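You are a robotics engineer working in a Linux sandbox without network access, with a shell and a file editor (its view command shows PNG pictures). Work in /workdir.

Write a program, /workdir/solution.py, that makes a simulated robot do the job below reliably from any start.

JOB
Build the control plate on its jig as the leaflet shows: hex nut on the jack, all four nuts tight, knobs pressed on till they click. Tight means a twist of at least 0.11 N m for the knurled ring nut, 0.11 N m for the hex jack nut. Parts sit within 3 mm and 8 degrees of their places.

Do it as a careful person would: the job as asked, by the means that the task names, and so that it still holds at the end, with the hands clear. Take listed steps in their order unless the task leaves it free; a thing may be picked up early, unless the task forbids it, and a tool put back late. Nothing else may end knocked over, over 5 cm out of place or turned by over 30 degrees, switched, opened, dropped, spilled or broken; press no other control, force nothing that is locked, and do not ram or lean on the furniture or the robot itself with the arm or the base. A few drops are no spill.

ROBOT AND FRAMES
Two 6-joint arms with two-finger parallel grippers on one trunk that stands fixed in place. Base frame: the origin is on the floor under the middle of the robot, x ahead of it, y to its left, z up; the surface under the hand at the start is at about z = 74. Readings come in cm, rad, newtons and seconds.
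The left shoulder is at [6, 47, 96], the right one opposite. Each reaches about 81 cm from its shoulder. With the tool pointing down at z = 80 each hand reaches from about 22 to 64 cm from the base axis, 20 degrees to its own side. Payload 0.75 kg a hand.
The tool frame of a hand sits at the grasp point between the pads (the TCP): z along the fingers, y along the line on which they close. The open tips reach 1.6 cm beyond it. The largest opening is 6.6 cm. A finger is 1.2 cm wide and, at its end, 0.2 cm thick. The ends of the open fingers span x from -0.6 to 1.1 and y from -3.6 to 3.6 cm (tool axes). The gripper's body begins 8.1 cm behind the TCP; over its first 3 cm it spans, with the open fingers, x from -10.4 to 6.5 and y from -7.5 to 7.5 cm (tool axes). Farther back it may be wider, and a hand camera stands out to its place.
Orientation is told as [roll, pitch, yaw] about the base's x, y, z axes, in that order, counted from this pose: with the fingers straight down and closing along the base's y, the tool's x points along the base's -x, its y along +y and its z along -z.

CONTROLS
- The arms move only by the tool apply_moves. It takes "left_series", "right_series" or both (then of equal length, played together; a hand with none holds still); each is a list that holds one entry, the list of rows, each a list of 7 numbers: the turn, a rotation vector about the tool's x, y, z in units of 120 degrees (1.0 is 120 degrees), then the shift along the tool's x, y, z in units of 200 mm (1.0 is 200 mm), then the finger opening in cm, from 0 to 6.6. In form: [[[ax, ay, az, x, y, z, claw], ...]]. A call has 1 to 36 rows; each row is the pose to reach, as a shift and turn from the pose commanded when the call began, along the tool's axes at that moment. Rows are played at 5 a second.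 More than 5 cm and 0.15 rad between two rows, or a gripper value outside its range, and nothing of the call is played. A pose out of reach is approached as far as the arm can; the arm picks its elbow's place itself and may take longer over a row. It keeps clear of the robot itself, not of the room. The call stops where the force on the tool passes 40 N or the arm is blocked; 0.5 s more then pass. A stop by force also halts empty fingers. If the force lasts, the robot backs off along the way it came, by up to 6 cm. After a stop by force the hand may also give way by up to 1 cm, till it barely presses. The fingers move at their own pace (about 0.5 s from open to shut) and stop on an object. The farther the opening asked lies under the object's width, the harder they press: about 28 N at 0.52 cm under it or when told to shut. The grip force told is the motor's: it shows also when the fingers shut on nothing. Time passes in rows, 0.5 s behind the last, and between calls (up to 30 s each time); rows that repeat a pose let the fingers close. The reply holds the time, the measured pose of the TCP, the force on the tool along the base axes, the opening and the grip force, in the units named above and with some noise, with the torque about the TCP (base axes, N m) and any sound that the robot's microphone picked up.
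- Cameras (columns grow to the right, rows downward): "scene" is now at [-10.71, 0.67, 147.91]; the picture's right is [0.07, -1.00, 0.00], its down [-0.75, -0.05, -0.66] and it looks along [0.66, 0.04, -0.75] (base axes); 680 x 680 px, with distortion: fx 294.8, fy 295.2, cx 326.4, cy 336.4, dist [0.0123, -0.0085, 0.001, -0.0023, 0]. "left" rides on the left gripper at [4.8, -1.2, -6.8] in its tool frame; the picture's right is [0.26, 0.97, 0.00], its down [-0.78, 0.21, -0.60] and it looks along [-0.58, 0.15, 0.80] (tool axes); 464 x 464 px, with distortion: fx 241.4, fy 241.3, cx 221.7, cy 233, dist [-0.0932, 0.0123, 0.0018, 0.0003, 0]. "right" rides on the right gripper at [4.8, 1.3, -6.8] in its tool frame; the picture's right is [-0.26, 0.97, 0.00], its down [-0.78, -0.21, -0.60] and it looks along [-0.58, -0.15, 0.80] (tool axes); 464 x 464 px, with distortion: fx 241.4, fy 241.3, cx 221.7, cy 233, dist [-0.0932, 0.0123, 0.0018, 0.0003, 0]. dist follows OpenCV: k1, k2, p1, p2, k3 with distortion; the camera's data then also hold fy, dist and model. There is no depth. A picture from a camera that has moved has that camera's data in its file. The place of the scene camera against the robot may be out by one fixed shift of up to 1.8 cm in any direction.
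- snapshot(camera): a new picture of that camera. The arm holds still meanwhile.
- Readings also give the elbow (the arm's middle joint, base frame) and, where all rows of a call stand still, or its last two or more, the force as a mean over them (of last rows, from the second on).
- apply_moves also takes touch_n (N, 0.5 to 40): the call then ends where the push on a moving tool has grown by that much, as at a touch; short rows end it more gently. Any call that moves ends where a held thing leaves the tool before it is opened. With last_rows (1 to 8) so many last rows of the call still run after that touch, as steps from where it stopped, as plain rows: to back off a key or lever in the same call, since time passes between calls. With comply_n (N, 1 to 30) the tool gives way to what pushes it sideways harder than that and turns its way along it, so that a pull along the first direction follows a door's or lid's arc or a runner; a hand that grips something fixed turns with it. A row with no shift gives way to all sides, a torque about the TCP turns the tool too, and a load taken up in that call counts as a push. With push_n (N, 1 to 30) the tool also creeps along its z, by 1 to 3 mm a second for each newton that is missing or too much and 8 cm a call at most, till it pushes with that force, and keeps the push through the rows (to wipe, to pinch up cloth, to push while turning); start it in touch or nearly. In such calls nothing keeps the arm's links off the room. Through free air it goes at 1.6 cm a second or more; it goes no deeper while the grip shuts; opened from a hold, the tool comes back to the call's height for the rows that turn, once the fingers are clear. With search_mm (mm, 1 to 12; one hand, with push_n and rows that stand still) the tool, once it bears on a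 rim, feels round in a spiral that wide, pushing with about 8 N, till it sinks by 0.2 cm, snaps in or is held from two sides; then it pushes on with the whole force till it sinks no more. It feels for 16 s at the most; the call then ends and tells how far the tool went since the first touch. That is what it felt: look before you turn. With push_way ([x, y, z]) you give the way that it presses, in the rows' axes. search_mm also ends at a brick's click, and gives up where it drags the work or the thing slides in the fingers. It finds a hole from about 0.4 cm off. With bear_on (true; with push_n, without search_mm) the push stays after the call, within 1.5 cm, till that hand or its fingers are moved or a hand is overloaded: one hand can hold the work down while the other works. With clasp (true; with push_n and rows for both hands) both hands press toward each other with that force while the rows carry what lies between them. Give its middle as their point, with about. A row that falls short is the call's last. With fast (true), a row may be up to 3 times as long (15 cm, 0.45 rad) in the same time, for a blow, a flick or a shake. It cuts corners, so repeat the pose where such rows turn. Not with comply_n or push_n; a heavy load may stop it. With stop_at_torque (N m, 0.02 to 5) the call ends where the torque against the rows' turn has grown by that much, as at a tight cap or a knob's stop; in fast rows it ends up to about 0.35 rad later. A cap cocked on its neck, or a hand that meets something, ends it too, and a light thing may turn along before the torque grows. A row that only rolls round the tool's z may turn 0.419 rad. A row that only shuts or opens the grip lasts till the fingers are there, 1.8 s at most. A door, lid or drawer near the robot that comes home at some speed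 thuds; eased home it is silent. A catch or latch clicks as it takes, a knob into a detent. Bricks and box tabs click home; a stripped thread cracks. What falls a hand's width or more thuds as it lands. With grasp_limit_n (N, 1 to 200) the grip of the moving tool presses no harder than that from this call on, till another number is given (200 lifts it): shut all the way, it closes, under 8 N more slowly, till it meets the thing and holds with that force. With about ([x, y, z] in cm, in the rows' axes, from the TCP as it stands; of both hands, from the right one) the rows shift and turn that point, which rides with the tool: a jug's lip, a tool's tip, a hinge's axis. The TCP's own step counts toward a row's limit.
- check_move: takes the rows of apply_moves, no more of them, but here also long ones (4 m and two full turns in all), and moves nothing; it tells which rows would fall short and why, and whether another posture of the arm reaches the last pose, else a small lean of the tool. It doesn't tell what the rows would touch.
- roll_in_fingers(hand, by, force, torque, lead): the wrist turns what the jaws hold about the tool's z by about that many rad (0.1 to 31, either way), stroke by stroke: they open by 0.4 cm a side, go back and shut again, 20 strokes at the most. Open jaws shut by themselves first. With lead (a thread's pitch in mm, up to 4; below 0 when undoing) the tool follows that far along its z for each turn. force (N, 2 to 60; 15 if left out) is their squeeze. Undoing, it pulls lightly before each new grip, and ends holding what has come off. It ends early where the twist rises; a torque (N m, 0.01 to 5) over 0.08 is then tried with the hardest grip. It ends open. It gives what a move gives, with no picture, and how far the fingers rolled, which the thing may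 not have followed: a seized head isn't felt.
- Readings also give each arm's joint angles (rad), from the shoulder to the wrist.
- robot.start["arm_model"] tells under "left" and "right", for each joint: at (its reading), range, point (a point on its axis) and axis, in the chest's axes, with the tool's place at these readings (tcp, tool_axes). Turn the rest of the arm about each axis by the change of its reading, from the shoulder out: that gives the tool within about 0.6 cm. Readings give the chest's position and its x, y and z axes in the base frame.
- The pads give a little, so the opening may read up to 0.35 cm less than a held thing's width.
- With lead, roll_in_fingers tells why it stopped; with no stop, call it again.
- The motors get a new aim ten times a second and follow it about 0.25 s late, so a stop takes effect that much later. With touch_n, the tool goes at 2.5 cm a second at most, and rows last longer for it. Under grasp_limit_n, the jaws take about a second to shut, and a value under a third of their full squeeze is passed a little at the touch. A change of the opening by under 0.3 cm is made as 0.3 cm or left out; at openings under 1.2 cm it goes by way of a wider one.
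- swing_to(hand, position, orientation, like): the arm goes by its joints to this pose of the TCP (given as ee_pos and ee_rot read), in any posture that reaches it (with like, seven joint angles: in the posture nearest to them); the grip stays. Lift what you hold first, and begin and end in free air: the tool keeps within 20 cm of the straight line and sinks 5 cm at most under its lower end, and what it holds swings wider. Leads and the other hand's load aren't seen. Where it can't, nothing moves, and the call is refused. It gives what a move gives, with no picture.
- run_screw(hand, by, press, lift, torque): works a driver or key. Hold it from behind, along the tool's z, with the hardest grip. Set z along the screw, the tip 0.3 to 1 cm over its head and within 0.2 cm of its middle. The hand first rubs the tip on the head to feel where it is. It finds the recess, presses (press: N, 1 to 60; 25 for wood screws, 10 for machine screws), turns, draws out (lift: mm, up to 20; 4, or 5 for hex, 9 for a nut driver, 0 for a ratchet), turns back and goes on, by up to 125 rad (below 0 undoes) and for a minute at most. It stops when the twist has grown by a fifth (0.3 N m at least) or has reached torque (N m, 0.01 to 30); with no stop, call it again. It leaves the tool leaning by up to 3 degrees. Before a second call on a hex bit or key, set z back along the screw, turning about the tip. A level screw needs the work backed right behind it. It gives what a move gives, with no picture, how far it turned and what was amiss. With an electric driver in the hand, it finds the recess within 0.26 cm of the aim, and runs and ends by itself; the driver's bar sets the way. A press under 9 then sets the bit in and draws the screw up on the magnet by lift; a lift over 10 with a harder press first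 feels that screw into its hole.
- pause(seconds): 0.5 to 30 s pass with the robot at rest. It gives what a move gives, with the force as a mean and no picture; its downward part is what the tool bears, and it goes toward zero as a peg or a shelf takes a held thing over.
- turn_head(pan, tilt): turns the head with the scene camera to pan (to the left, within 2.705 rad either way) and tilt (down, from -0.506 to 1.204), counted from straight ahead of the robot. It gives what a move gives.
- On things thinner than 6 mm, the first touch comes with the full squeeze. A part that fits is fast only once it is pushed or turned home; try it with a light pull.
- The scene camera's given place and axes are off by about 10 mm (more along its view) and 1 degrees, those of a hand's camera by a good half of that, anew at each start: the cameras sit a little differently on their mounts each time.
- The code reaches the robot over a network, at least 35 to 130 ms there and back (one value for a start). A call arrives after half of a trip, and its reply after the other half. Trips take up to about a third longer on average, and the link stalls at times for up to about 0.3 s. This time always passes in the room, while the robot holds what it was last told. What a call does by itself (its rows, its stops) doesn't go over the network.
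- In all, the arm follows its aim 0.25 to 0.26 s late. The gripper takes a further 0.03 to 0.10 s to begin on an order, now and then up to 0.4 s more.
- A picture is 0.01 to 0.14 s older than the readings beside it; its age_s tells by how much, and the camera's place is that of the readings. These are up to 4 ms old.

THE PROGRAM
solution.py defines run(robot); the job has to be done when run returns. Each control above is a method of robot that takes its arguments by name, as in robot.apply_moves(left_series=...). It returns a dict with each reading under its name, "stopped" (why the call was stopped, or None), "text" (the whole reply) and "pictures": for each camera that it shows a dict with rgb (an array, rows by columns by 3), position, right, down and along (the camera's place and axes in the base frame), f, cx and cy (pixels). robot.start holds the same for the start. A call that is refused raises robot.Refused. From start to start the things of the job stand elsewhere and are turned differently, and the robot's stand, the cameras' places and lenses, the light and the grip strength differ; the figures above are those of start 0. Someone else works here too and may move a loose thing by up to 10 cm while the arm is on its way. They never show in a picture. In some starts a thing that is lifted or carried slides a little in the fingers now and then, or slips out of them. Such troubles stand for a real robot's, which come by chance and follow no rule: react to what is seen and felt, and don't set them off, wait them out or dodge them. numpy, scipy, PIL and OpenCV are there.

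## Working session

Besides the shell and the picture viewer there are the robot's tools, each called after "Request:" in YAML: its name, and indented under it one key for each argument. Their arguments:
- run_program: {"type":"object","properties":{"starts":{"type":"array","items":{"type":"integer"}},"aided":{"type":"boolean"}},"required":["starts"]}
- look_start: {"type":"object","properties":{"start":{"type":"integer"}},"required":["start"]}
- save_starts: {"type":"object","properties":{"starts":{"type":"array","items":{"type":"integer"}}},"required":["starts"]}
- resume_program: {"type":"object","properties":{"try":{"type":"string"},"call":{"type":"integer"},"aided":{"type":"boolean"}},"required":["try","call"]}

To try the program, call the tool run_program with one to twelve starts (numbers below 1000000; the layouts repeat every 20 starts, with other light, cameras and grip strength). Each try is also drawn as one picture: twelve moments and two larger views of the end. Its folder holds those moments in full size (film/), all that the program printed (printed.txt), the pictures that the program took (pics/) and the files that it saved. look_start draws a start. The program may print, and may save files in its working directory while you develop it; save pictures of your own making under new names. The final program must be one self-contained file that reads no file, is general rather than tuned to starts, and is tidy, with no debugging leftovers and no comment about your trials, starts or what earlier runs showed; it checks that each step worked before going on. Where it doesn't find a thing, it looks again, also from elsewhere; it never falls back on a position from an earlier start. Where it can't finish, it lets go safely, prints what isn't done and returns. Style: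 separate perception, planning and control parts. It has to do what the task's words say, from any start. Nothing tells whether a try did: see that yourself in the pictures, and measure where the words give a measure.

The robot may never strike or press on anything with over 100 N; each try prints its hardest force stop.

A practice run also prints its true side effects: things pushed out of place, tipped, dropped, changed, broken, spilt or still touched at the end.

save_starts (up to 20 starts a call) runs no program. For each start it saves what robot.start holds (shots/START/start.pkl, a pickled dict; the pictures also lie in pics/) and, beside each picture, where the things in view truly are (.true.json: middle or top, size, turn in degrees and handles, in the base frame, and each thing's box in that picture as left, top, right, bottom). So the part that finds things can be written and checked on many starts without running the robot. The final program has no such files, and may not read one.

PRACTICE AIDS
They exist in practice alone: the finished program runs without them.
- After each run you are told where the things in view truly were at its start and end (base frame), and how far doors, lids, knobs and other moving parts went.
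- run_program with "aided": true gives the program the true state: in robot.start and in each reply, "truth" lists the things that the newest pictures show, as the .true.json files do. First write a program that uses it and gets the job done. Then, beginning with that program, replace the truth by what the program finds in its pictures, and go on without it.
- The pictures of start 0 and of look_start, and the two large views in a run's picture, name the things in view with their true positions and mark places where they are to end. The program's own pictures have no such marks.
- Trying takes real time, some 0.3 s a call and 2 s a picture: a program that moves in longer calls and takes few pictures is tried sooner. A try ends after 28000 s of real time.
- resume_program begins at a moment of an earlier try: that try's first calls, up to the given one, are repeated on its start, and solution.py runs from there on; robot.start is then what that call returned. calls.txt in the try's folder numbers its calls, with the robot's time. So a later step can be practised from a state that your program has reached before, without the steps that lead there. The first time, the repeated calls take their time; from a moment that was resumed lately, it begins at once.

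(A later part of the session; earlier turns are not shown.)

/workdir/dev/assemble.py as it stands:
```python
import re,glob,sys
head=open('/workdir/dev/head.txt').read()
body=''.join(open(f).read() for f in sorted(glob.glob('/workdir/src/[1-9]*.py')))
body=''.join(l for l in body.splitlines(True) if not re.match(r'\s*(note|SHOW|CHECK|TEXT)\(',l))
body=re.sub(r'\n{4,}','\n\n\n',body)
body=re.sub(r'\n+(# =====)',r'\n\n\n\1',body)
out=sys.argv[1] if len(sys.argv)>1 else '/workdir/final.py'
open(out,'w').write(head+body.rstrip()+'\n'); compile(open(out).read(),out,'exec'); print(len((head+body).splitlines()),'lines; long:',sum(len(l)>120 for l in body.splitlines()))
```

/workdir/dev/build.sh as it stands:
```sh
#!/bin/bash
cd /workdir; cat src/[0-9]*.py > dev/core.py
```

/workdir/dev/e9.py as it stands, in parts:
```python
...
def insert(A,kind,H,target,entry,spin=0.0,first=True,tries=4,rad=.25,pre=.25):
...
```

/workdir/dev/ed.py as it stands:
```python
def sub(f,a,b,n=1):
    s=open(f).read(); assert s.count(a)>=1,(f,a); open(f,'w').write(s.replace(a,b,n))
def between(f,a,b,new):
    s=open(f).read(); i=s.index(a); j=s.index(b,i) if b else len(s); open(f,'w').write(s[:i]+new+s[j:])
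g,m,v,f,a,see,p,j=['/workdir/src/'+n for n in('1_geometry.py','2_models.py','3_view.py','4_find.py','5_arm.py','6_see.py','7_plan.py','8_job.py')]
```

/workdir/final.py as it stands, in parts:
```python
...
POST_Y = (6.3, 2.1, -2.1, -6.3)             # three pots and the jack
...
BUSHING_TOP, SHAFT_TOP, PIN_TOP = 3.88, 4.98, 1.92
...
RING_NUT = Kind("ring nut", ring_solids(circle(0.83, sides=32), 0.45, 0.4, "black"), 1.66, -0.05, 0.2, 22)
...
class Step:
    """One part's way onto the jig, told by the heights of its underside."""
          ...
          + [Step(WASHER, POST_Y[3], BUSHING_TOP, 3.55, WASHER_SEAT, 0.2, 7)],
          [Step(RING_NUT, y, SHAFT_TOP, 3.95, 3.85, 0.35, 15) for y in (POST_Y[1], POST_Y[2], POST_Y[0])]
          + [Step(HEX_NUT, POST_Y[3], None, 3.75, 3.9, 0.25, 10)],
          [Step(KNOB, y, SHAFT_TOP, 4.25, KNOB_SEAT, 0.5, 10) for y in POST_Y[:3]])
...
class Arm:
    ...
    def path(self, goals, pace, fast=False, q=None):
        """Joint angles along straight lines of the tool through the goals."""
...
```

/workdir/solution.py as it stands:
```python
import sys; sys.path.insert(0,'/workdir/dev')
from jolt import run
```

Request:
resume_program:
  try: "062_start258"
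  call: 433
  aided: true

```text
start 258: the program ran to its end; ended at 648 s after 12 calls; force stops 0; side effects: none; picture: runs/072_start258/film.png
truly, at the start (base frame, cm): control pot middle [30.8, -2.8, 75.6], turned -137.0 degrees; control pot middle [40.4, 17.2, 75.6], turned 124.0 degrees; control pot middle [38.4, -14.0, 75.6], turned -174.0 degrees; jack socket middle [51.0, 7.5, 75.5], turned -96.0 degrees; bare control plate middle [57.0, -5.0, 75.8], turned -90.0 degrees; brass washer middle [43.2, -22.3, 74.6], turned 100.0 degrees; brass washer middle [46.8, -20.9, 75.7], turned 90.0 degrees; brass washer middle [51.1, -21.0, 75.7], turned 91.0 degrees; brass washer middle [56.1, -22.3, 74.6], turned 88.0 degrees; knurled ring nut middle [42.4, -26.5, 75.8], turned 90.0 degrees; knurled ring nut middle [46.8, -26.5, 75.8], turned 90.0 degrees; knurled ring nut middle [51.2, -26.5, 75.8], turned 90.0 degrees; hex jack nut middle [55.6, -26.5, 75.8], turned 90.0 degrees; cream dome knob middle [53.7, 14.3, 74.9], turned -83.0 degrees; cream dome knob middle [44.7, 11.5, 74.9], turned 137.0 degrees; cream dome knob middle [34.6, 15.3, 74.9], turned -42.0 degrees
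truly, at the end (base frame, cm): control pot middle [44.4, 1.3, 77.4], turned -90.0 degrees; control pot middle [44.4, -7.1, 77.4], turned -89.0 degrees; control pot middle [44.4, -2.9, 77.4], turned -89.0 degrees; jack socket middle [45.0, -11.3, 76.3], turned -90.0 degrees; bare control plate middle [45.0, -4.9, 77.1], turned -90.0 degrees; brass washer middle [45.0, -7.1, 77.3], turned 100.0 degrees; brass washer middle [45.0, -2.8, 77.3], turned 88.0 degrees; brass washer middle [45.0, -11.3, 77.3], turned 68.0 degrees; knurled ring nut middle [45.0, -2.9, 78.1], turned 91.0 degrees; cream dome knob middle [53.7, 14.3, 74.9], turned -83.0 degrees; cream dome knob middle [44.7, 11.5, 74.9], turned 137.0 degrees; cream dome knob middle [34.6, 15.3, 74.9], turned -42.0 degrees; red pickup middle [33.5, 32.5, 75.0], turned -87.0 degrees; control plate leaflet middle [73.4, -4.9, 87.3], turned -87.0 degrees; blue pickup middle [41.5, 32.5, 75.0], turned -94.0 degrees; white box left front ear middle [33.9, 49.6, 74.1], turned to -0.0 degrees (shut 90.0, open 0.0)
truly, parts that move: white box left front ear turns from 90 (shut) to 0 (open) degrees: -0 at the start, -0 to -0 on the way, -0 at the end
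N(44.9 -2.9 78.7 t1) PL(45.0 -5.0 77.1 t0) p(44.4 -2.9 77.4 t0) w89 100 68
tilted N(45.1 -3.0 78.8 t10) PL(45.0 -5.1 77.1 t0) p(44.4 -2.9 77.4 t0) w89 100 68
off [-0.1 -0. ] N(44.9 -3.0 78.5 t10) PL(45.0 -5.1 77.1 t0) p(44.3 -2.9 77.4 t0) w89 100 68
relaxed N(44.9 -3.1 78.4 t10) PL(45.0 -5.1 77.1 t0) p(44.3 -2.9 77.4 t0) w89 100 68
opened N(45.0 -2.9 78.1 t0) PL(45.0 -4.9 77.1 t0) p(44.4 -2.9 77.4 t0) w88 100 68
later N(45.0 -2.9 78.1 t0) PL(45.0 -4.9 77.1 t0) p(44.4 -2.9 77.4 t0) w88 100 68
```

Request:
resume_program:
  try: "062_start258"
  call: 433
  aided: true

```text
start 258: the program crashed; ended at 640 s after 5 calls; force stops 0; side effects: cp nut1 is still touched; picture: runs/073_start258/film.png
truly, at the start (base frame, cm): control pot middle [30.8, -2.8, 75.6], turned -137.0 degrees; control pot middle [40.4, 17.2, 75.6], turned 124.0 degrees; control pot middle [38.4, -14.0, 75.6], turned -174.0 degrees; jack socket middle [51.0, 7.5, 75.5], turned -96.0 degrees; bare control plate middle [57.0, -5.0, 75.8], turned -90.0 degrees; brass washer middle [43.2, -22.3, 74.6], turned 100.0 degrees; brass washer middle [46.8, -20.9, 75.7], turned 90.0 degrees; brass washer middle [51.1, -21.0, 75.7], turned 91.0 degrees; brass washer middle [56.1, -22.3, 74.6], turned 88.0 degrees; knurled ring nut middle [42.4, -26.5, 75.8], turned 90.0 degrees; knurled ring nut middle [46.8, -26.5, 75.8], turned 90.0 degrees; knurled ring nut middle [51.2, -26.5, 75.8], turned 90.0 degrees; hex jack nut middle [55.6, -26.5, 75.8], turned 90.0 degrees; cream dome knob middle [53.7, 14.3, 74.9], turned -83.0 degrees; cream dome knob middle [44.7, 11.5, 74.9], turned 137.0 degrees; cream dome knob middle [34.6, 15.3, 74.9], turned -42.0 degrees
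truly, at the end (base frame, cm): control pot middle [44.3, 1.3, 77.4], turned -90.0 degrees; control pot middle [44.3, -7.1, 77.4], turned -90.0 degrees; control pot middle [44.4, -2.9, 77.4], turned -89.0 degrees; jack socket middle [45.0, -11.3, 76.3], turned -90.0 degrees; bare control plate middle [45.0, -5.0, 77.2], turned -90.0 degrees; brass washer middle [45.0, -7.2, 77.3], turned 100.0 degrees; brass washer middle [45.1, -2.9, 77.3], turned 89.0 degrees; brass washer middle [45.0, -11.3, 77.3], turned 68.0 degrees; knurled ring nut middle [44.9, -3.0, 78.7], turned 91.0 degrees; cream dome knob middle [53.7, 14.3, 74.9], turned -83.0 degrees; cream dome knob middle [44.7, 11.5, 74.9], turned 137.0 degrees; cream dome knob middle [34.6, 15.3, 74.9], turned -42.0 degrees; red pickup middle [33.5, 32.5, 75.0], turned -87.0 degrees; blue pickup middle [41.5, 32.5, 75.0], turned -94.0 degrees; control plate leaflet middle [73.4, -4.9, 87.3], turned -87.0 degrees; white box left front ear middle [33.9, 49.6, 74.1], turned to -0.0 degrees (shut 90.0, open 0.0)
truly, parts that move: white box left front ear turns from 90 (shut) to 0 (open) degrees: -0 at the start, -0 to -0 on the way, -0 at the end
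N(44.9 -2.9 78.7 t1) PL(45.0 -5.0 77.1 t0) p(44.4 -2.9 77.4 t0) w89 100 68
Traceback (most recent call last):
  File "/workdir/dev/jolt.py", line 24, in run
    exec(open('/workdir/dev/jolt_plan.py').read(),{**globals(),**locals()})
    ~~~~^^^^^^^^^^^^^^^^^^^^^^^^^^^^^^^^^^^^^^^^^^^^^^^^^^^^^^^^^^^^^^^^^^^
  File "<string>", line 7, in <module>
  File "/workdir/dev/core.py", line 1241, in move
    self.check(self.follow(self.path(goals, pace, options.get("fast")), claw, **options))
                           ~~~~~~~~~^^^^^^^^^^^^^^^^^^^^^^^^^^^^^^^^^^
  File "/workdir/dev/core.py", line 1202, in path
    raise Trouble("out of reach")
core.Trouble: out of reach
```

```bash
cd /workdir && python3 - <<'E'
import sys; sys.path.insert(0,'dev')
from ed import *
sub(m,'''          [Step(RING_NUT, y, SHAFT_TOP, 3.95, 3.85, 0.35, 15) for y in (POST_Y[1], POST_Y[2], POST_Y[0])]
''','''          # A ring nut is let go above the thread: a held nut would jerk the pot and the loose plate upward.
          [Step(RING_NUT, y, SHAFT_TOP, 4.35, 3.85, 0.35, 15) for y in (POST_Y[1], POST_Y[2], POST_Y[0])]
''')
E
grep -n "\.release" src/*.py; bash dev/build.sh; python3 dev/assemble.py && python3 dev/lint.py final.py; diff final.py old/final062.py; cp final.py solution.py && cp final.py old/final074.py && cp -r src old/src074 && python3 -c "import solution; print(solution.run)"
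```

```text
src/2_models.py:158:        self.release = release          # where it is let go
src/6_see.py:104:    lifts = (0, step.release + 0.15 - step.rest) if kind in (PLATE, WASHER) else (0,)
src/8_job.py:537:        hands, kind, checked, goal = self.hands, step.kind, [], step.pose(step.release)
2531 lines; long: 0
370,371c370
<           # A ring nut is let go above the thread: a held nut would jerk the pot and the loose plate upward.
<           [Step(RING_NUT, y, SHAFT_TOP, 4.35, 3.85, 0.35, 15) for y in (POST_Y[1], POST_Y[2], POST_Y[0])]
---
>           [Step(RING_NUT, y, SHAFT_TOP, 3.95, 3.85, 0.35, 15) for y in (POST_Y[1], POST_Y[2], POST_Y[0])]
<function run at 0x7fc80ea3bd80>
```

```bash
cd /workdir && cmp solution.py final.py && cmp solution.py old/final074.py && wc solution.py && python3 dev/lint.py solution.py; diff old/final062.py solution.py; ls runs | tail -5
```

```text
  2531  15154 124541 solution.py
370c370,371
<           [Step(RING_NUT, y, SHAFT_TOP, 3.95, 3.85, 0.35, 15) for y in (POST_Y[1], POST_Y[2], POST_Y[0])]
---
>           # A ring nut is let go above the thread: a held nut would jerk the pot and the loose plate upward.
>           [Step(RING_NUT, y, SHAFT_TOP, 4.35, 3.85, 0.35, 15) for y in (POST_Y[1], POST_Y[2], POST_Y[0])]
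069_start258
070_start258
071_start258
072_start258
073_start258
```

Request:
run_program:
  starts: [266,267,268,269,270,271,272,273,274,275,276,277]

```text
start 266: the program ran to its end; ended at 1510 s after 1120 calls; force stops 0; side effects: none; picture: runs/074_start266/film.png
truly, at the start (base frame, cm): control pot middle [31.7, 24.4, 75.6], turned -170.0 degrees; control pot middle [33.5, 10.1, 75.6], turned -15.0 degrees; control pot middle [33.7, 33.5, 75.6], turned -82.0 degrees; jack socket middle [28.9, 12.9, 75.5], turned 168.0 degrees; bare control plate middle [57.0, 10.0, 75.8], turned -90.0 degrees; brass washer middle [42.2, -7.8, 74.6], turned 91.0 degrees; brass washer middle [47.6, -7.5, 74.6], turned 84.0 degrees; brass washer middle [51.2, -5.9, 75.7], turned 90.0 degrees; brass washer middle [55.6, -7.1, 75.2], turned 111.0 degrees; knurled ring nut middle [42.4, -11.5, 75.8], turned 90.0 degrees; knurled ring nut middle [46.8, -11.5, 75.8], turned 90.0 degrees; knurled ring nut middle [51.2, -11.5, 75.8], turned 90.0 degrees; hex jack nut middle [55.6, -11.5, 75.8], turned 90.0 degrees; cream dome knob middle [51.5, 29.2, 74.9], turned 65.0 degrees; cream dome knob middle [55.4, 41.3, 74.9], turned 134.0 degrees; cream dome knob middle [36.8, 17.6, 74.9], turned -152.0 degrees
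truly, at the end (base frame, cm): control pot middle [44.3, 12.1, 77.4], turned -92.0 degrees; control pot middle [44.3, 7.9, 77.4], turned -92.0 degrees; control pot middle [44.3, 16.3, 77.4], turned -92.0 degrees; jack socket middle [45.0, 3.7, 76.3], turned 90.0 degrees; bare control plate middle [45.0, 10.0, 77.1], turned -90.0 degrees; brass washer middle [45.0, 16.3, 77.3], turned 59.0 degrees; brass washer middle [45.0, 7.9, 77.3], turned 94.0 degrees; brass washer middle [44.9, 3.7, 77.3], turned 165.0 degrees; knurled ring nut middle [45.0, 16.3, 77.6], turned 78.0 degrees; hex jack nut middle [45.0, 3.7, 77.6], turned -72.0 degrees; cream dome knob middle [45.0, 7.9, 78.9], turned 70.0 degrees; cream dome knob middle [45.0, 16.3, 78.9], turned 136.0 degrees; cream dome knob middle [45.0, 12.1, 78.9], turned -149.0 degrees; red pickup middle [33.5, 47.5, 75.0], turned -87.0 degrees; blue lead middle [38.5, -39.0, 74.2]; yellow lead middle [38.5, -27.5, 74.2]
The control plate is built.

start 267: the program ran to its end; ended at 1551 s after 1143 calls; force stops 1, the hardest at 80 N; side effects: none; picture: runs/074_start267/film.png
truly, at the start (base frame, cm): control pot middle [46.6, 29.7, 75.6], turned 108.0 degrees; control pot middle [25.2, 3.7, 75.6], turned -125.0 degrees; control pot middle [34.4, 19.5, 75.6], turned -157.0 degrees; jack socket middle [53.9, -6.4, 75.5], turned 50.0 degrees; bare control plate middle [52.0, 5.0, 75.8], turned -90.0 degrees; brass washer middle [37.1, -12.7, 74.6], turned 101.0 degrees; brass washer middle [41.8, -10.9, 75.7], turned 90.0 degrees; brass washer middle [46.3, -12.9, 74.6], turned 99.0 degrees; brass washer middle [50.8, -12.8, 74.6], turned 86.0 degrees; knurled ring nut middle [37.4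, -16.5, 75.8], turned 90.0 degrees; knurled ring nut middle [41.8, -16.5, 75.8], turned 90.0 degrees; knurled ring nut middle [46.2, -16.5, 75.8], turned 90.0 degrees; hex jack nut middle [50.6, -16.5, 75.8], turned 90.0 degrees; cream dome knob middle [45.3, 20.6, 74.9], turned -91.0 degrees; cream dome knob middle [45.0, -3.4, 74.9], turned -111.0 degrees; cream dome knob middle [25.7, 31.2, 74.9], turned 62.0 degrees
truly, at the end (base frame, cm): control pot middle [39.4, 2.9, 77.4], turned -92.0 degrees; control pot middle [39.4, 11.3, 77.4], turned -91.0 degrees; control pot middle [39.3, 7.1, 77.4], turned -92.0 degrees; jack socket middle [40.0, -1.3, 76.3], turned 90.0 degrees; bare control plate middle [40.0, 5.0, 77.1], turned -90.0 degrees; brass washer middle [40.1, 11.3, 77.3], turned 64.0 degrees; brass washer middle [40.0, 2.9, 77.3], turned 58.0 degrees; brass washer middle [40.0, -1.4, 77.3], turned 66.0 degrees; knurled ring nut middle [40.0, 11.3, 77.6], turned 77.0 degrees; hex jack nut middle [40.0, -1.3, 77.6], turned -81.0 degrees; cream dome knob middle [40.0, 11.3, 78.9], turned -91.0 degrees; cream dome knob middle [40.0, 2.9, 78.9], turned -67.0 degrees; cream dome knob middle [40.0, 7.1, 78.9], turned 60.0 degrees; red pickup middle [28.5, 42.5, 75.0], turned -87.0 degrees; yellow lead middle [33.5, -32.5, 74.2]; blue lead middle [33.5, -44.0, 74.2]
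Going on after a mishap: the fingers missed the jack.
The control plate is built.

start 268: the program ran to its end; ended at 1541 s after 1121 calls; force stops 0; side effects: none; picture: runs/074_start268/film.png
truly, at the start (base frame, cm): control pot middle [43.6, 20.6, 75.6], turned 143.0 degrees; control pot middle [52.9, 25.5, 75.6], turned 137.0 degrees; control pot middle [31.5, -0.1, 75.6], turned -11.0 degrees; jack socket middle [52.2, -9.6, 75.5], turned -145.0 degrees; bare control plate middle [57.0, 0.0, 75.8], turned -90.0 degrees; brass washer middle [42.4, -15.9, 75.7], turned 90.0 degrees; brass washer middle [46.8, -15.9, 75.7], turned 90.0 degrees; brass washer middle [51.2, -15.9, 75.7], turned 90.0 degrees; brass washer middle [54.9, -17.5, 74.6], turned 87.0 degrees; knurled ring nut middle [42.4, -21.5, 75.8], turned 90.0 degrees; knurled ring nut middle [46.8, -21.5, 75.8], turned 90.0 degrees; knurled ring nut middle [51.2, -21.5, 75.8], turned 90.0 degrees; hex jack nut middle [55.6, -21.5, 75.8], turned 90.0 degrees; cream dome knob middle [33.4, 10.0, 74.9], turned 61.0 degrees; cream dome knob middle [36.3, 25.3, 74.9], turned 176.0 degrees; cream dome knob middle [52.0, 14.4, 74.9], turned 95.0 degrees
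truly, at the end (base frame, cm): control pot middle [44.3, 2.1, 77.4], turned -92.0 degrees; control pot middle [44.4, -2.1, 77.4], turned -92.0 degrees; control pot middle [44.3, 6.3, 77.4], turned -92.0 degrees; jack socket middle [45.0, -6.3, 76.3], turned -91.0 degrees; bare control plate middle [45.0, 0.0, 77.1], turned -90.0 degrees; brass washer middle [44.9, 6.3, 77.3], turned -81.0 degrees; brass washer middle [45.0, -2.1, 77.3], turned 60.0 degrees; brass washer middle [45.0, 2.1, 77.3], turned 82.0 degrees; brass washer middle [44.9, -6.2, 77.3], turned 90.0 degrees; knurled ring nut middle [45.0, -2.1, 77.6], turned 81.0 degrees; hex jack nut middle [45.0, -6.3, 77.6], turned -43.0 degrees; cream dome knob middle [45.0, 2.1, 78.9], turned 58.0 degrees; cream dome knob middle [45.0, -2.1, 78.9], turned 177.0 degrees; cream dome knob middle [45.0, 6.3, 78.9], turned 97.0 degrees; red pickup middle [33.5, 37.5, 75.0], turned -87.0 degrees; yellow lead middle [38.5, -37.5, 74.2]
truly, parts that move: white box left front ear turns from 90 (shut) to 0 (open) degrees: -0 at the start, -0 to -0 on the way, -0 at the end; white box inner wall turns from 90 (shut) to 0 (open) degrees: 0 at the start, 0 to 0 on the way, 0 at the end; white box wall top turns from 90 (shut) to 0 (open) degrees: -0 at the start, -0 to -0 on the way, -0 at the end
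The control plate is built.

start 269: the program ran to its end; ended at 1591 s after 1177 calls; force stops 1, the hardest at 40 N; side effects: none; picture: runs/074_start269/film.png
truly, at the start (base frame, cm): control pot middle [33.0, -4.5, 75.6], turned 22.0 degrees; control pot middle [29.9, 13.0, 75.6], turned -64.0 degrees; control pot middle [48.9, 35.2, 75.6], turned 138.0 degrees; jack socket middle [62.0, 6.4, 75.5], turned -33.0 degrees; bare control plate middle [57.0, 5.0, 75.8], turned -90.0 degrees; brass washer middle [42.4, -10.9, 75.7], turned 90.0 degrees; brass washer middle [47.4, -12.5, 74.6], turned 100.0 degrees; brass washer middle [51.2, -10.9, 75.7], turned 90.0 degrees; brass washer middle [55.5, -12.9, 74.6], turned 88.0 degrees; knurled ring nut middle [42.4, -16.5, 75.8], turned 90.0 degrees; knurled ring nut middle [46.8, -16.5, 75.8], turned 90.0 degrees; knurled ring nut middle [51.2, -16.5, 75.8], turned 90.0 degrees; hex jack nut middle [55.6, -16.5, 75.8], turned 90.0 degrees; cream dome knob middle [37.2, 19.9, 74.9], turned 35.0 degrees; cream dome knob middle [37.7, 3.3, 74.9], turned 139.0 degrees; cream dome knob middle [53.1, 26.3, 74.9], turned 29.0 degrees
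truly, at the end (base frame, cm): control pot middle [44.3, 7.1, 77.4], turned -91.0 degrees; control pot middle [44.3, 11.3, 77.4], turned -92.0 degrees; control pot middle [44.3, 2.9, 77.4], turned -92.0 degrees; jack socket middle [45.0, -1.3, 76.3], turned -90.0 degrees; bare control plate middle [45.0, 5.0, 77.1], turned -90.0 degrees; brass washer middle [45.0, 11.3, 77.3], turned 73.0 degrees; brass washer middle [44.9, -1.3, 77.3], turned 55.0 degrees; brass washer middle [45.0, 7.2, 77.3], turned 97.0 degrees; brass washer middle [44.9, 2.9, 77.3], turned 38.0 degrees; knurled ring nut middle [45.0, 11.3, 77.6], turned 80.0 degrees; hex jack nut middle [45.0, -1.3, 77.6], turned -60.0 degrees; cream dome knob middle [45.0, 11.3, 78.9], turned 44.0 degrees; cream dome knob middle [45.0, 2.9, 78.9], turned 136.0 degrees; cream dome knob middle [45.0, 7.1, 78.9], turned 30.0 degrees; red pickup middle [33.5, 42.5, 75.0], turned -87.0 degrees; yellow lead middle [38.5, -32.5, 74.2]
Going on after a mishap: the arm was stopped.
Going on after a mishap: the arm was stopped.
Going on after a mishap: the arm was stopped.
The control plate is built.

start 270: the program ran to its end; ended at 1615 s after 1150 calls; force stops 0; side effects: none; picture: runs/074_start270/film.png
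truly, at the start (base frame, cm): control pot middle [32.8, -8.3, 75.6], turned 84.0 degrees; control pot middle [41.7, 28.1, 75.6], turned 20.0 degrees; control pot middle [31.3, 16.9, 75.6], turned -82.0 degrees; jack socket middle [37.6, 9.4, 75.5], turned -31.0 degrees; bare control plate middle [57.0, 10.0, 75.8], turned -90.0 degrees; brass washer middle [42.4, -6.0, 75.7], turned 91.0 degrees; brass washer middle [46.8, -5.9, 75.7], turned 90.0 degrees; brass washer middle [51.2, -5.9, 75.7], turned 90.0 degrees; brass washer middle [55.9, -7.4, 74.6], turned 92.0 degrees; knurled ring nut middle [42.4, -11.5, 75.8], turned 90.0 degrees; knurled ring nut middle [46.8, -11.5, 75.8], turned 90.0 degrees; knurled ring nut middle [51.2, -11.5, 75.8], turned 90.0 degrees; hex jack nut middle [55.6, -11.5, 75.8], turned 90.0 degrees; cream dome knob middle [51.0, 18.0, 74.9], turned -151.0 degrees; cream dome knob middle [51.0, 25.5, 74.9], turned -108.0 degrees; cream dome knob middle [54.3, 29.6, 74.9], turned -92.0 degrees
truly, at the end (base frame, cm): control pot middle [44.4, 7.9, 77.4], turned -92.0 degrees; control pot middle [44.3, 12.1, 77.4], turned -91.0 degrees; control pot middle [44.3, 16.3, 77.4], turned -90.0 degrees; jack socket middle [45.0, 3.7, 76.3], turned -91.0 degrees; bare control plate middle [45.0, 10.0, 77.1], turned -90.0 degrees; brass washer middle [45.0, 16.4, 77.3], turned 78.0 degrees; brass washer middle [45.0, 12.1, 77.3], turned 77.0 degrees; brass washer middle [45.0, 7.9, 77.3], turned 140.0 degrees; brass washer middle [45.1, 3.7, 77.3], turned 108.0 degrees; knurled ring nut middle [45.0, 16.3, 77.6], turned 70.0 degrees; hex jack nut middle [45.0, 3.7, 77.6], turned -57.0 degrees; cream dome knob middle [45.0, 16.3, 78.9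], turned -149.0 degrees; cream dome knob middle [45.0, 7.9, 78.9], turned -115.0 degrees; cream dome knob middle [45.0, 12.1, 78.9], turned -103.0 degrees; red pickup middle [33.5, 47.5, 75.0], turned -87.0 degrees; blue lead middle [38.5, -39.0, 74.2]
The control plate is built.

start 271: the program ran to its end; ended at 1420 s after 1061 calls; force stops 0; side effects: none; picture: runs/074_start271/film.png
truly, at the start (base frame, cm): control pot middle [31.0, 9.4, 75.6], turned 172.0 degrees; control pot middle [32.2, -7.0, 75.6], turned -114.0 degrees; control pot middle [26.3, -8.2, 75.6], turned -40.0 degrees; jack socket middle [55.7, -23.7, 75.5], turned -148.0 degrees; bare control plate middle [52.0, -10.0, 75.8], turned -90.0 degrees; brass washer middle [37.4, -25.9, 75.7], turned 90.0 degrees; brass washer middle [41.8, -25.9, 75.7], turned 90.0 degrees; brass washer middle [46.2, -25.9, 75.7], turned 90.0 degrees; brass washer middle [50.2, -27.3, 74.6], turned 81.0 degrees; knurled ring nut middle [37.4, -31.5, 75.8], turned 90.0 degrees; knurled ring nut middle [41.8, -31.5, 75.8], turned 90.0 degrees; knurled ring nut middle [46.2, -31.5, 75.8], turned 90.0 degrees; hex jack nut middle [50.6, -31.5, 75.8], turned 90.0 degrees; cream dome knob middle [49.9, 12.4, 74.9], turned -112.0 degrees; cream dome knob middle [25.2, 11.2, 74.9], turned 136.0 degrees; cream dome knob middle [28.0, 15.8, 74.9], turned -97.0 degrees
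truly, at the end (base frame, cm): control pot middle [39.4, -12.1, 77.4], turned -91.0 degrees; control pot middle [39.4, -3.7, 77.4], turned -93.0 degrees; control pot middle [39.3, -7.9, 77.4], turned -91.0 degrees; bare control plate middle [40.0, -10.0, 77.1], turned -90.0 degrees; brass washer middle [40.1, -3.8, 77.3], turned 99.0 degrees; brass washer middle [40.0, -7.9, 77.3], turned 78.0 degrees; brass washer middle [40.0, -12.1, 77.3], turned 83.0 degrees; knurled ring nut middle [40.0, -12.1, 77.6], turned 53.0 degrees; knurled ring nut middle [40.0, -7.9, 77.6], turned 79.0 degrees; knurled ring nut middle [40.0, -3.7, 77.6], turned 76.0 degrees; hex jack nut middle [40.0, -16.3, 77.6], turned -94.0 degrees; cream dome knob middle [40.0, -3.7, 78.9], turned -125.0 degrees; cream dome knob middle [40.0, -7.9, 78.9], turned 134.0 degrees; cream dome knob middle [40.0, -12.1, 78.9], turned -94.0 degrees; red pickup middle [28.5, 27.5, 75.0], turned -87.0 degrees; white box left front ear middle [28.9, 44.6, 74.1], turned to -0.0 degrees (shut 90.0, open 0.0)
truly, parts that move: white box left front ear turns from 90 (shut) to 0 (open) degrees: -0 at the start, -0 to -0 on the way, -0 at the end; white box inner wall turns from 90 (shut) to 0 (open) degrees: 0 at the start, 0 to 0 on the way, 0 at the end; white box wall top turns from 90 (shut) to 0 (open) degrees: -0 at the start, -0 to -0 on the way, -0 at the end
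The control plate is built.

start 272: the program ran to its end; ended at 1615 s after 1141 calls; force stops 0; side effects: none; picture: runs/074_start272/film.png
truly, at the start (base frame, cm): control pot middle [30.5, -1.4, 75.6], turned 99.0 degrees; control pot middle [25.1, -7.3, 75.6], turned -85.0 degrees; control pot middle [51.4, 21.9, 75.6], turned -19.0 degrees; jack socket middle [40.4, 19.0, 75.5], turned -23.0 degrees; bare control plate middle [52.0, 0.0, 75.8], turned -90.0 degrees; brass washer middle [37.4, -15.9, 75.7], turned 90.0 degrees; brass washer middle [41.8, -15.9, 75.7], turned 90.0 degrees; brass washer middle [46.1, -17.6, 74.6], turned 91.0 degrees; brass washer middle [50.7, -18.2, 74.6], turned 89.0 degrees; knurled ring nut middle [37.4, -21.5, 75.8], turned 90.0 degrees; knurled ring nut middle [41.8, -21.5, 75.8], turned 90.0 degrees; knurled ring nut middle [46.2, -21.5, 75.8], turned 90.0 degrees; hex jack nut middle [50.6, -21.5, 75.8], turned 90.0 degrees; cream dome knob middle [30.8, 23.7, 74.9], turned -116.0 degrees; cream dome knob middle [44.6, 23.3, 74.9], turned -19.0 degrees; cream dome knob middle [29.2, 6.2, 74.9], turned 116.0 degrees
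truly, at the end (base frame, cm): control pot middle [39.3, 2.1, 77.4], turned -91.0 degrees; control pot middle [39.4, -2.1, 77.4], turned -91.0 degrees; control pot middle [39.3, 6.3, 77.4], turned -93.0 degrees; jack socket middle [40.0, -6.3, 76.3], turned -92.0 degrees; bare control plate middle [40.0, 0.0, 77.1], turned -90.0 degrees; brass washer middle [40.0, 2.1, 77.3], turned 76.0 degrees; brass washer middle [40.0, 6.3, 77.3], turned 112.0 degrees; brass washer middle [40.0, -2.1, 77.3], turned 56.0 degrees; brass washer middle [40.0, -6.3, 77.3], turned 82.0 degrees; knurled ring nut middle [40.0, -2.1, 77.6], turned 78.0 degrees; hex jack nut middle [40.0, -6.3, 77.6], turned -89.0 degrees; cream dome knob middle [40.0, -2.1, 78.9], turned -121.0 degrees; cream dome knob middle [40.0, 6.3, 78.9], turned -17.0 degrees; cream dome knob middle [40.0, 2.1, 78.9], turned 121.0 degrees; red pickup middle [28.5, 37.5, 75.0], turned -87.0 degrees; yellow lead middle [33.5, -37.5, 74.2]
The control plate is built.

start 273: the program ran to its end; ended at 1535 s after 1169 calls; force stops 0; side effects: none; picture: runs/074_start273/film.png
truly, at the start (base frame, cm): control pot middle [28.1, -5.9, 75.6], turned -86.0 degrees; control pot middle [45.5, 36.0, 75.6], turned 156.0 degrees; control pot middle [34.0, 21.1, 75.6], turned 9.0 degrees; jack socket middle [27.1, 5.6, 75.5], turned 153.0 degrees; bare control plate middle [52.0, 5.0, 75.8], turned -90.0 degrees; brass washer middle [36.9, -12.3, 74.6], turned 102.0 degrees; brass washer middle [42.1, -12.6, 74.6], turned 95.0 degrees; brass washer middle [46.2, -10.9, 75.7], turned 90.0 degrees; brass washer middle [50.6, -10.9, 75.7], turned 90.0 degrees; knurled ring nut middle [37.4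, -16.5, 75.8], turned 90.0 degrees; knurled ring nut middle [41.8, -16.5, 75.8], turned 90.0 degrees; knurled ring nut middle [46.2, -16.5, 75.8], turned 90.0 degrees; hex jack nut middle [50.6, -16.5, 75.8], turned 90.0 degrees; cream dome knob middle [46.0, 4.9, 74.9], turned 9.0 degrees; cream dome knob middle [26.6, 20.3, 74.9], turned -54.0 degrees; cream dome knob middle [32.8, 7.9, 74.9], turned 123.0 degrees
truly, at the end (base frame, cm): control pot middle [39.4, 7.1, 77.4], turned -91.0 degrees; control pot middle [39.4, 2.9, 77.4], turned -91.0 degrees; control pot middle [39.3, 11.3, 77.4], turned -92.0 degrees; jack socket middle [40.0, -1.3, 76.3], turned -90.0 degrees; bare control plate middle [40.0, 4.9, 77.1], turned -90.0 degrees; brass washer middle [40.0, 2.9, 77.3], turned 109.0 degrees; brass washer middle [40.0, -1.3, 77.3], turned 89.0 degrees; brass washer middle [40.0, 11.2, 77.3], turned 63.0 degrees; knurled ring nut middle [40.0, 11.3, 77.6], turned 74.0 degrees; hex jack nut middle [40.0, -1.3, 77.6], turned -44.0 degrees; cream dome knob middle [40.0, 2.9, 78.9], turned 13.0 degrees; cream dome knob middle [40.0, 7.1, 78.9], turned -49.0 degrees; cream dome knob middle [40.0, 11.3, 78.9], turned 121.0 degrees; red pickup middle [28.5, 42.5, 75.0], turned -87.0 degrees; blue pickup middle [36.5, 42.5, 75.0], turned -94.0 degrees; yellow lead middle [33.5, -32.5, 74.2]
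The control plate is built.

start 274: the program ran to its end; ended at 3562 s after 2088 calls; force stops 0; side effects: none; picture: runs/074_start274/film.png
truly, at the start (base frame, cm): control pot middle [32.0, -5.5, 75.6], turned -46.0 degrees; control pot middle [56.5, 30.3, 75.6], turned -57.0 degrees; control pot middle [29.7, 6.2, 75.6], turned -56.0 degrees; jack socket middle [43.9, 21.9, 75.5], turned -105.0 degrees; bare control plate middle [52.0, 0.0, 75.8], turned -90.0 degrees; brass washer middle [37.4, -15.9, 75.7], turned 90.0 degrees; brass washer middle [41.7, -17.8, 74.6], turned 88.0 degrees; brass washer middle [46.2, -17.8, 74.6], turned 83.0 degrees; brass washer middle [50.9, -17.4, 74.6], turned 87.0 degrees; knurled ring nut middle [37.4, -21.5, 75.8], turned 90.0 degrees; knurled ring nut middle [41.8, -21.5, 75.8], turned 90.0 degrees; knurled ring nut middle [46.2, -21.5, 75.8], turned 90.0 degrees; hex jack nut middle [50.6, -21.5, 75.8], turned 90.0 degrees; cream dome knob middle [57.0, 15.5, 74.9], turned 176.0 degrees; cream dome knob middle [35.3, 16.9, 74.9], turned -46.0 degrees; cream dome knob middle [42.7, 27.4, 74.9], turned -59.0 degrees
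truly, at the end (base frame, cm): control pot middle [39.0, 2.2, 78.5], turned -102.0 degrees; control pot middle [38.3, -2.0, 78.6], turned -102.0 degrees; control pot middle [39.6, 6.1, 78.4], turned -89.0 degrees; jack socket middle [40.0, -6.3, 76.3], turned -90.0 degrees; bare control plate middle [39.2, 0.0, 78.2], turned -99.0 degrees; brass washer middle [39.6, 2.1, 78.3], turned 26.0 degrees; brass washer middle [38.9, -2.0, 78.4], turned 78.0 degrees; knurled ring nut middle [40.3, 6.1, 78.5], turned 110.0 degrees; knurled ring nut middle [39.0, -2.1, 78.7], turned 67.0 degrees; knurled ring nut middle [39.7, 2.1, 78.6], turned 64.0 degrees; hex jack nut middle [50.6, -21.5, 75.8], turned 90.0 degrees; cream dome knob middle [57.0, 15.5, 74.9], turned 176.0 degrees; cream dome knob middle [35.3, 16.9, 74.9], turned -46.0 degrees; cream dome knob middle [42.7, 27.4, 74.9], turned -59.0 degrees; red pickup middle [28.5, 37.5, 75.0], turned -87.0 degrees; yellow lead middle [33.5, -37.5, 74.2]
Going on after a mishap: the fingers have jumped on the ring nut.
Going on after a mishap: no washer is to be found.
Going on after a mishap: no washer is to be found.
Going on after a mishap: no washer is to be found.
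Stopped: the washer keeps going wrong.
Not done: the plate could not be seen to sit right.
Not done: the washer on post 4 is not in place.
Not done: the ring nut on post 1 sits askew.
Not done: the hex nut on post 4 is not in place.
Not done: the knob on post 1 is not in place.
Not done: the knob on post 2 is not in place.
Not done: the knob on post 3 is not in place.

start 275: the program ran to its end; ended at 1397 s after 1048 calls; force stops 0; side effects: none; picture: runs/074_start275/film.png
truly, at the start (base frame, cm): control pot middle [32.2, 4.2, 75.6], turned -60.0 degrees; control pot middle [28.6, -13.4, 75.6], turned -144.0 degrees; control pot middle [34.3, -6.5, 75.6], turned 109.0 degrees; jack socket middle [34.2, 20.1, 75.5], turned 22.0 degrees; bare control plate middle [52.0, -10.0, 75.8], turned -90.0 degrees; brass washer middle [37.4, -25.9, 75.7], turned 90.0 degrees; brass washer middle [41.8, -25.9, 75.7], turned 90.0 degrees; brass washer middle [46.2, -25.9, 75.7], turned 90.0 degrees; brass washer middle [50.6, -25.9, 75.7], turned 90.0 degrees; knurled ring nut middle [37.4, -31.5, 75.8], turned 90.0 degrees; knurled ring nut middle [41.8, -31.5, 75.8], turned 90.0 degrees; knurled ring nut middle [46.2, -31.5, 75.8], turned 90.0 degrees; hex jack nut middle [50.6, -31.5, 75.8], turned 90.0 degrees; cream dome knob middle [31.4, -0.3, 74.9], turned -91.0 degrees; cream dome knob middle [39.6, 9.7, 74.9], turned -68.0 degrees; cream dome knob middle [25.0, 5.8, 74.9], turned -26.0 degrees
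truly, at the end (base frame, cm): control pot middle [39.3, -7.9, 77.4], turned -92.0 degrees; control pot middle [39.3, -3.7, 77.4], turned -90.0 degrees; jack socket middle [40.0, -16.3, 76.3], turned -92.0 degrees; bare control plate middle [40.0, -10.0, 77.1], turned -90.0 degrees; hex jack nut middle [40.0, -16.3, 77.6], turned -47.0 degrees; cream dome knob middle [40.0, -3.7, 78.9], turned -89.0 degrees; cream dome knob middle [40.0, -12.1, 78.9], turned -121.0 degrees; cream dome knob middle [40.0, -7.9, 78.9], turned -29.0 degrees; red pickup middle [28.5, 27.5, 75.0], turned -87.0 degrees; white box left front ear middle [28.9, 44.6, 74.1], turned to -0.0 degrees (shut 90.0, open 0.0); blue pickup middle [36.5, 27.5, 75.0], turned -94.0 degrees; yellow lead middle [33.5, -47.5, 74.2]; white box inner wall middle [40.0, 39.3, 74.1], turned to 0.0 degrees (shut 90.0, open 0.0); white box wall top middle [40.0, 42.0, 74.1], turned to -0.0 degrees (shut 90.0, open 0.0); white box front wall middle [40.0, 44.8, 74.1], turned to -0.0 degrees (shut 90.0, open 0.0); yellow plug middle [44.4, -45.1, 74.5], turned -90.0 degrees
truly, parts that move: white box left front ear turns from 90 (shut) to 0 (open) degrees: -0 at the start, -0 to -0 on the way, -0 at the end; white box inner wall turns from 90 (shut) to 0 (open) degrees: 0 at the start, 0 to 0 on the way, 0 at the end; white box wall top turns from 90 (shut) to 0 (open) degrees: -0 at the start, -0 to -0 on the way, -0 at the end; white box front wall turns from 90 (shut) to 0 (open) degrees: -0 at the start, -0 to -0 on the way, -0 at the end
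Going on after a mishap: the fingers did not get down round the plate.
The control plate is built.

start 276: the program ran to its end; ended at 1914 s after 1382 calls; force stops 0; side effects: none; picture: runs/074_start276/film.png
truly, at the start (base frame, cm): control pot middle [26.1, 22.3, 75.6], turned -94.0 degrees; control pot middle [43.9, 34.8, 75.6], turned -139.0 degrees; control pot middle [45.1, 8.6, 75.6], turned -148.0 degrees; jack socket middle [56.7, 13.8, 75.5], turned -21.0 degrees; bare control plate middle [52.0, 10.0, 75.8], turned -90.0 degrees; brass washer middle [37.1, -7.5, 74.6], turned 94.0 degrees; brass washer middle [41.3, -7.4, 74.6], turned 92.0 degrees; brass washer middle [46.9, -7.4, 74.6], turned 96.0 degrees; brass washer middle [50.8, -7.5, 74.6], turned 79.0 degrees; knurled ring nut middle [37.4, -11.5, 75.8], turned 90.0 degrees; knurled ring nut middle [41.8, -11.5, 75.8], turned 90.0 degrees; knurled ring nut middle [46.2, -11.5, 75.8], turned 90.0 degrees; hex jack nut middle [50.6, -11.5, 75.8], turned 90.0 degrees; cream dome knob middle [34.9, 37.1, 74.9], turned -14.0 degrees; cream dome knob middle [33.8, 24.5, 74.9], turned 76.0 degrees; cream dome knob middle [41.3, 25.5, 74.9], turned 44.0 degrees
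truly, at the end (base frame, cm): control pot middle [39.3, 16.3, 77.4], turned -92.0 degrees; control pot middle [39.3, 7.9, 77.4], turned -91.0 degrees; control pot middle [39.3, 12.1, 77.4], turned -92.0 degrees; jack socket middle [40.0, 3.7, 76.3], turned -90.0 degrees; bare control plate middle [40.0, 9.9, 77.1], turned -89.0 degrees; brass washer middle [40.0, 16.3, 77.3], turned 84.0 degrees; brass washer middle [40.1, 3.7, 77.3], turned 149.0 degrees; brass washer middle [39.9, 12.1, 77.3], turned 82.0 degrees; knurled ring nut middle [40.0, 16.3, 77.6], turned 59.0 degrees; hex jack nut middle [40.0, 3.7, 77.6], turned -71.0 degrees; cream dome knob middle [40.0, 16.3, 78.9], turned -14.0 degrees; cream dome knob middle [40.0, 12.1, 78.9], turned 75.0 degrees; cream dome knob middle [40.0, 7.9, 78.9], turned 46.0 degrees; blue lead middle [33.5, -39.0, 74.2]; red pickup middle [28.5, 47.5, 75.0], turned -87.0 degrees; yellow lead middle [33.5, -27.5, 74.2]
Going on after a mishap: the arm was stopped.
Going on after a mishap: the arm was stopped.
Going on after a mishap: the arm was stopped.
Going on after a mishap: the fingers missed the washer.
Going on after a mishap: the arm was stopped.
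Going on after a mishap: the fingers missed the washer.
Going on after a mishap: the arm was stopped.
Going on after a mishap: the arm was stopped.
Going on after a mishap: the fingers missed the washer.
Going on after a mishap: the arm was stopped.
The control plate is built.

start 277: the program ran to its end; ended at 1651 s after 1229 calls; force stops 0; side effects: none; picture: runs/074_start277/film.png
truly, at the start (base frame, cm): control pot middle [33.7, 2.0, 75.6], turned -141.0 degrees; control pot middle [41.4, 21.6, 75.6], turned -124.0 degrees; control pot middle [31.1, 14.1, 75.6], turned -123.0 degrees; jack socket middle [36.5, 26.1, 75.5], turned -166.0 degrees; bare control plate middle [57.0, 5.0, 75.8], turned -90.0 degrees; brass washer middle [42.4, -10.9, 75.7], turned 90.0 degrees; brass washer middle [46.8, -10.9, 75.7], turned 90.0 degrees; brass washer middle [51.4, -12.6, 74.6], turned 88.0 degrees; brass washer middle [56.0, -12.1, 75.1], turned 90.0 degrees; knurled ring nut middle [42.4, -16.5, 75.8], turned 90.0 degrees; knurled ring nut middle [46.8, -16.5, 75.8], turned 90.0 degrees; knurled ring nut middle [51.2, -16.5, 75.8], turned 90.0 degrees; hex jack nut middle [55.6, -16.5, 75.8], turned 90.0 degrees; cream dome knob middle [34.0, 20.2, 74.9], turned -149.0 degrees; cream dome knob middle [43.4, 26.4, 74.9], turned 97.0 degrees; cream dome knob middle [53.3, 29.5, 74.9], turned -11.0 degrees
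truly, at the end (base frame, cm): control pot middle [44.3, 7.1, 77.4], turned -92.0 degrees; control pot middle [44.3, 2.9, 77.4], turned -92.0 degrees; control pot middle [44.3, 11.3, 77.4], turned -92.0 degrees; jack socket middle [45.0, -1.3, 76.3], turned 89.0 degrees; bare control plate middle [45.0, 5.0, 77.1], turned -90.0 degrees; brass washer middle [45.0, 11.3, 77.3], turned 87.0 degrees; brass washer middle [44.9, 7.1, 77.3], turned 111.0 degrees; brass washer middle [44.9, 2.8, 77.3], turned -11.0 degrees; brass washer middle [45.0, -1.3, 77.3], turned 178.0 degrees; knurled ring nut middle [45.0, 11.3, 77.6], turned 74.0 degrees; hex jack nut middle [45.0, -1.3, 77.6], turned -72.0 degrees; cream dome knob middle [45.0, 2.9, 78.9], turned -153.0 degrees; cream dome knob middle [45.0, 11.3, 78.9], turned 102.0 degrees; cream dome knob middle [45.0, 7.1, 78.9], turned -14.0 degrees; red pickup middle [33.5, 42.5, 75.0], turned -87.0 degrees; yellow lead middle [38.5, -32.5, 74.2]
Going on after a mishap: the washer is no longer where it was.
Going on after a mishap: the fingers missed the washer.
The control plate is built.
```

```bash
cd /workdir && cat runs/074_start274/printed.txt | head -30; cat dev/ends.py; grep -n -i "stop" runs/074_start267/calls.txt | head; grep -n -i "stop" runs/074_start269/calls.txt | head
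```

```text
Going on after a mishap: the fingers have jumped on the ring nut.
Going on after a mishap: no washer is to be found.
Going on after a mishap: no washer is to be found.
Going on after a mishap: no washer is to be found.
Stopped: the washer keeps going wrong.
Not done: the plate could not be seen to sit right.
Not done: the washer on post 4 is not in place.
Not done: the ring nut on post 1 sits askew.
Not done: the hex nut on post 4 is not in place.
Not done: the knob on post 1 is not in place.
Not done: the knob on post 2 is not in place.
Not done: the knob on post 3 is not in place.
import sys,glob,cv2,numpy as np,re
run=sys.argv[1]; starts=sys.argv[2:]
rows=[]
for s in starts:
    fs=sorted([f for f in glob.glob(f'/workdir/runs/{run}_start{s}/pics/*.png') if 'scene' not in f],key=lambda f:int(re.search(r'(\d+)_',f.split('/')[-1]).group(1)))[-4:]
    row=[cv2.resize(cv2.imread(f),(348,348),interpolation=cv2.INTER_AREA) for f in fs]
    cv2.putText(row[0],s,(4,22),0,.7,(0,255,255),2); rows.append(np.hstack(row))
cv2.imwrite('/workdir/v/m.png',np.vstack(rows))
```

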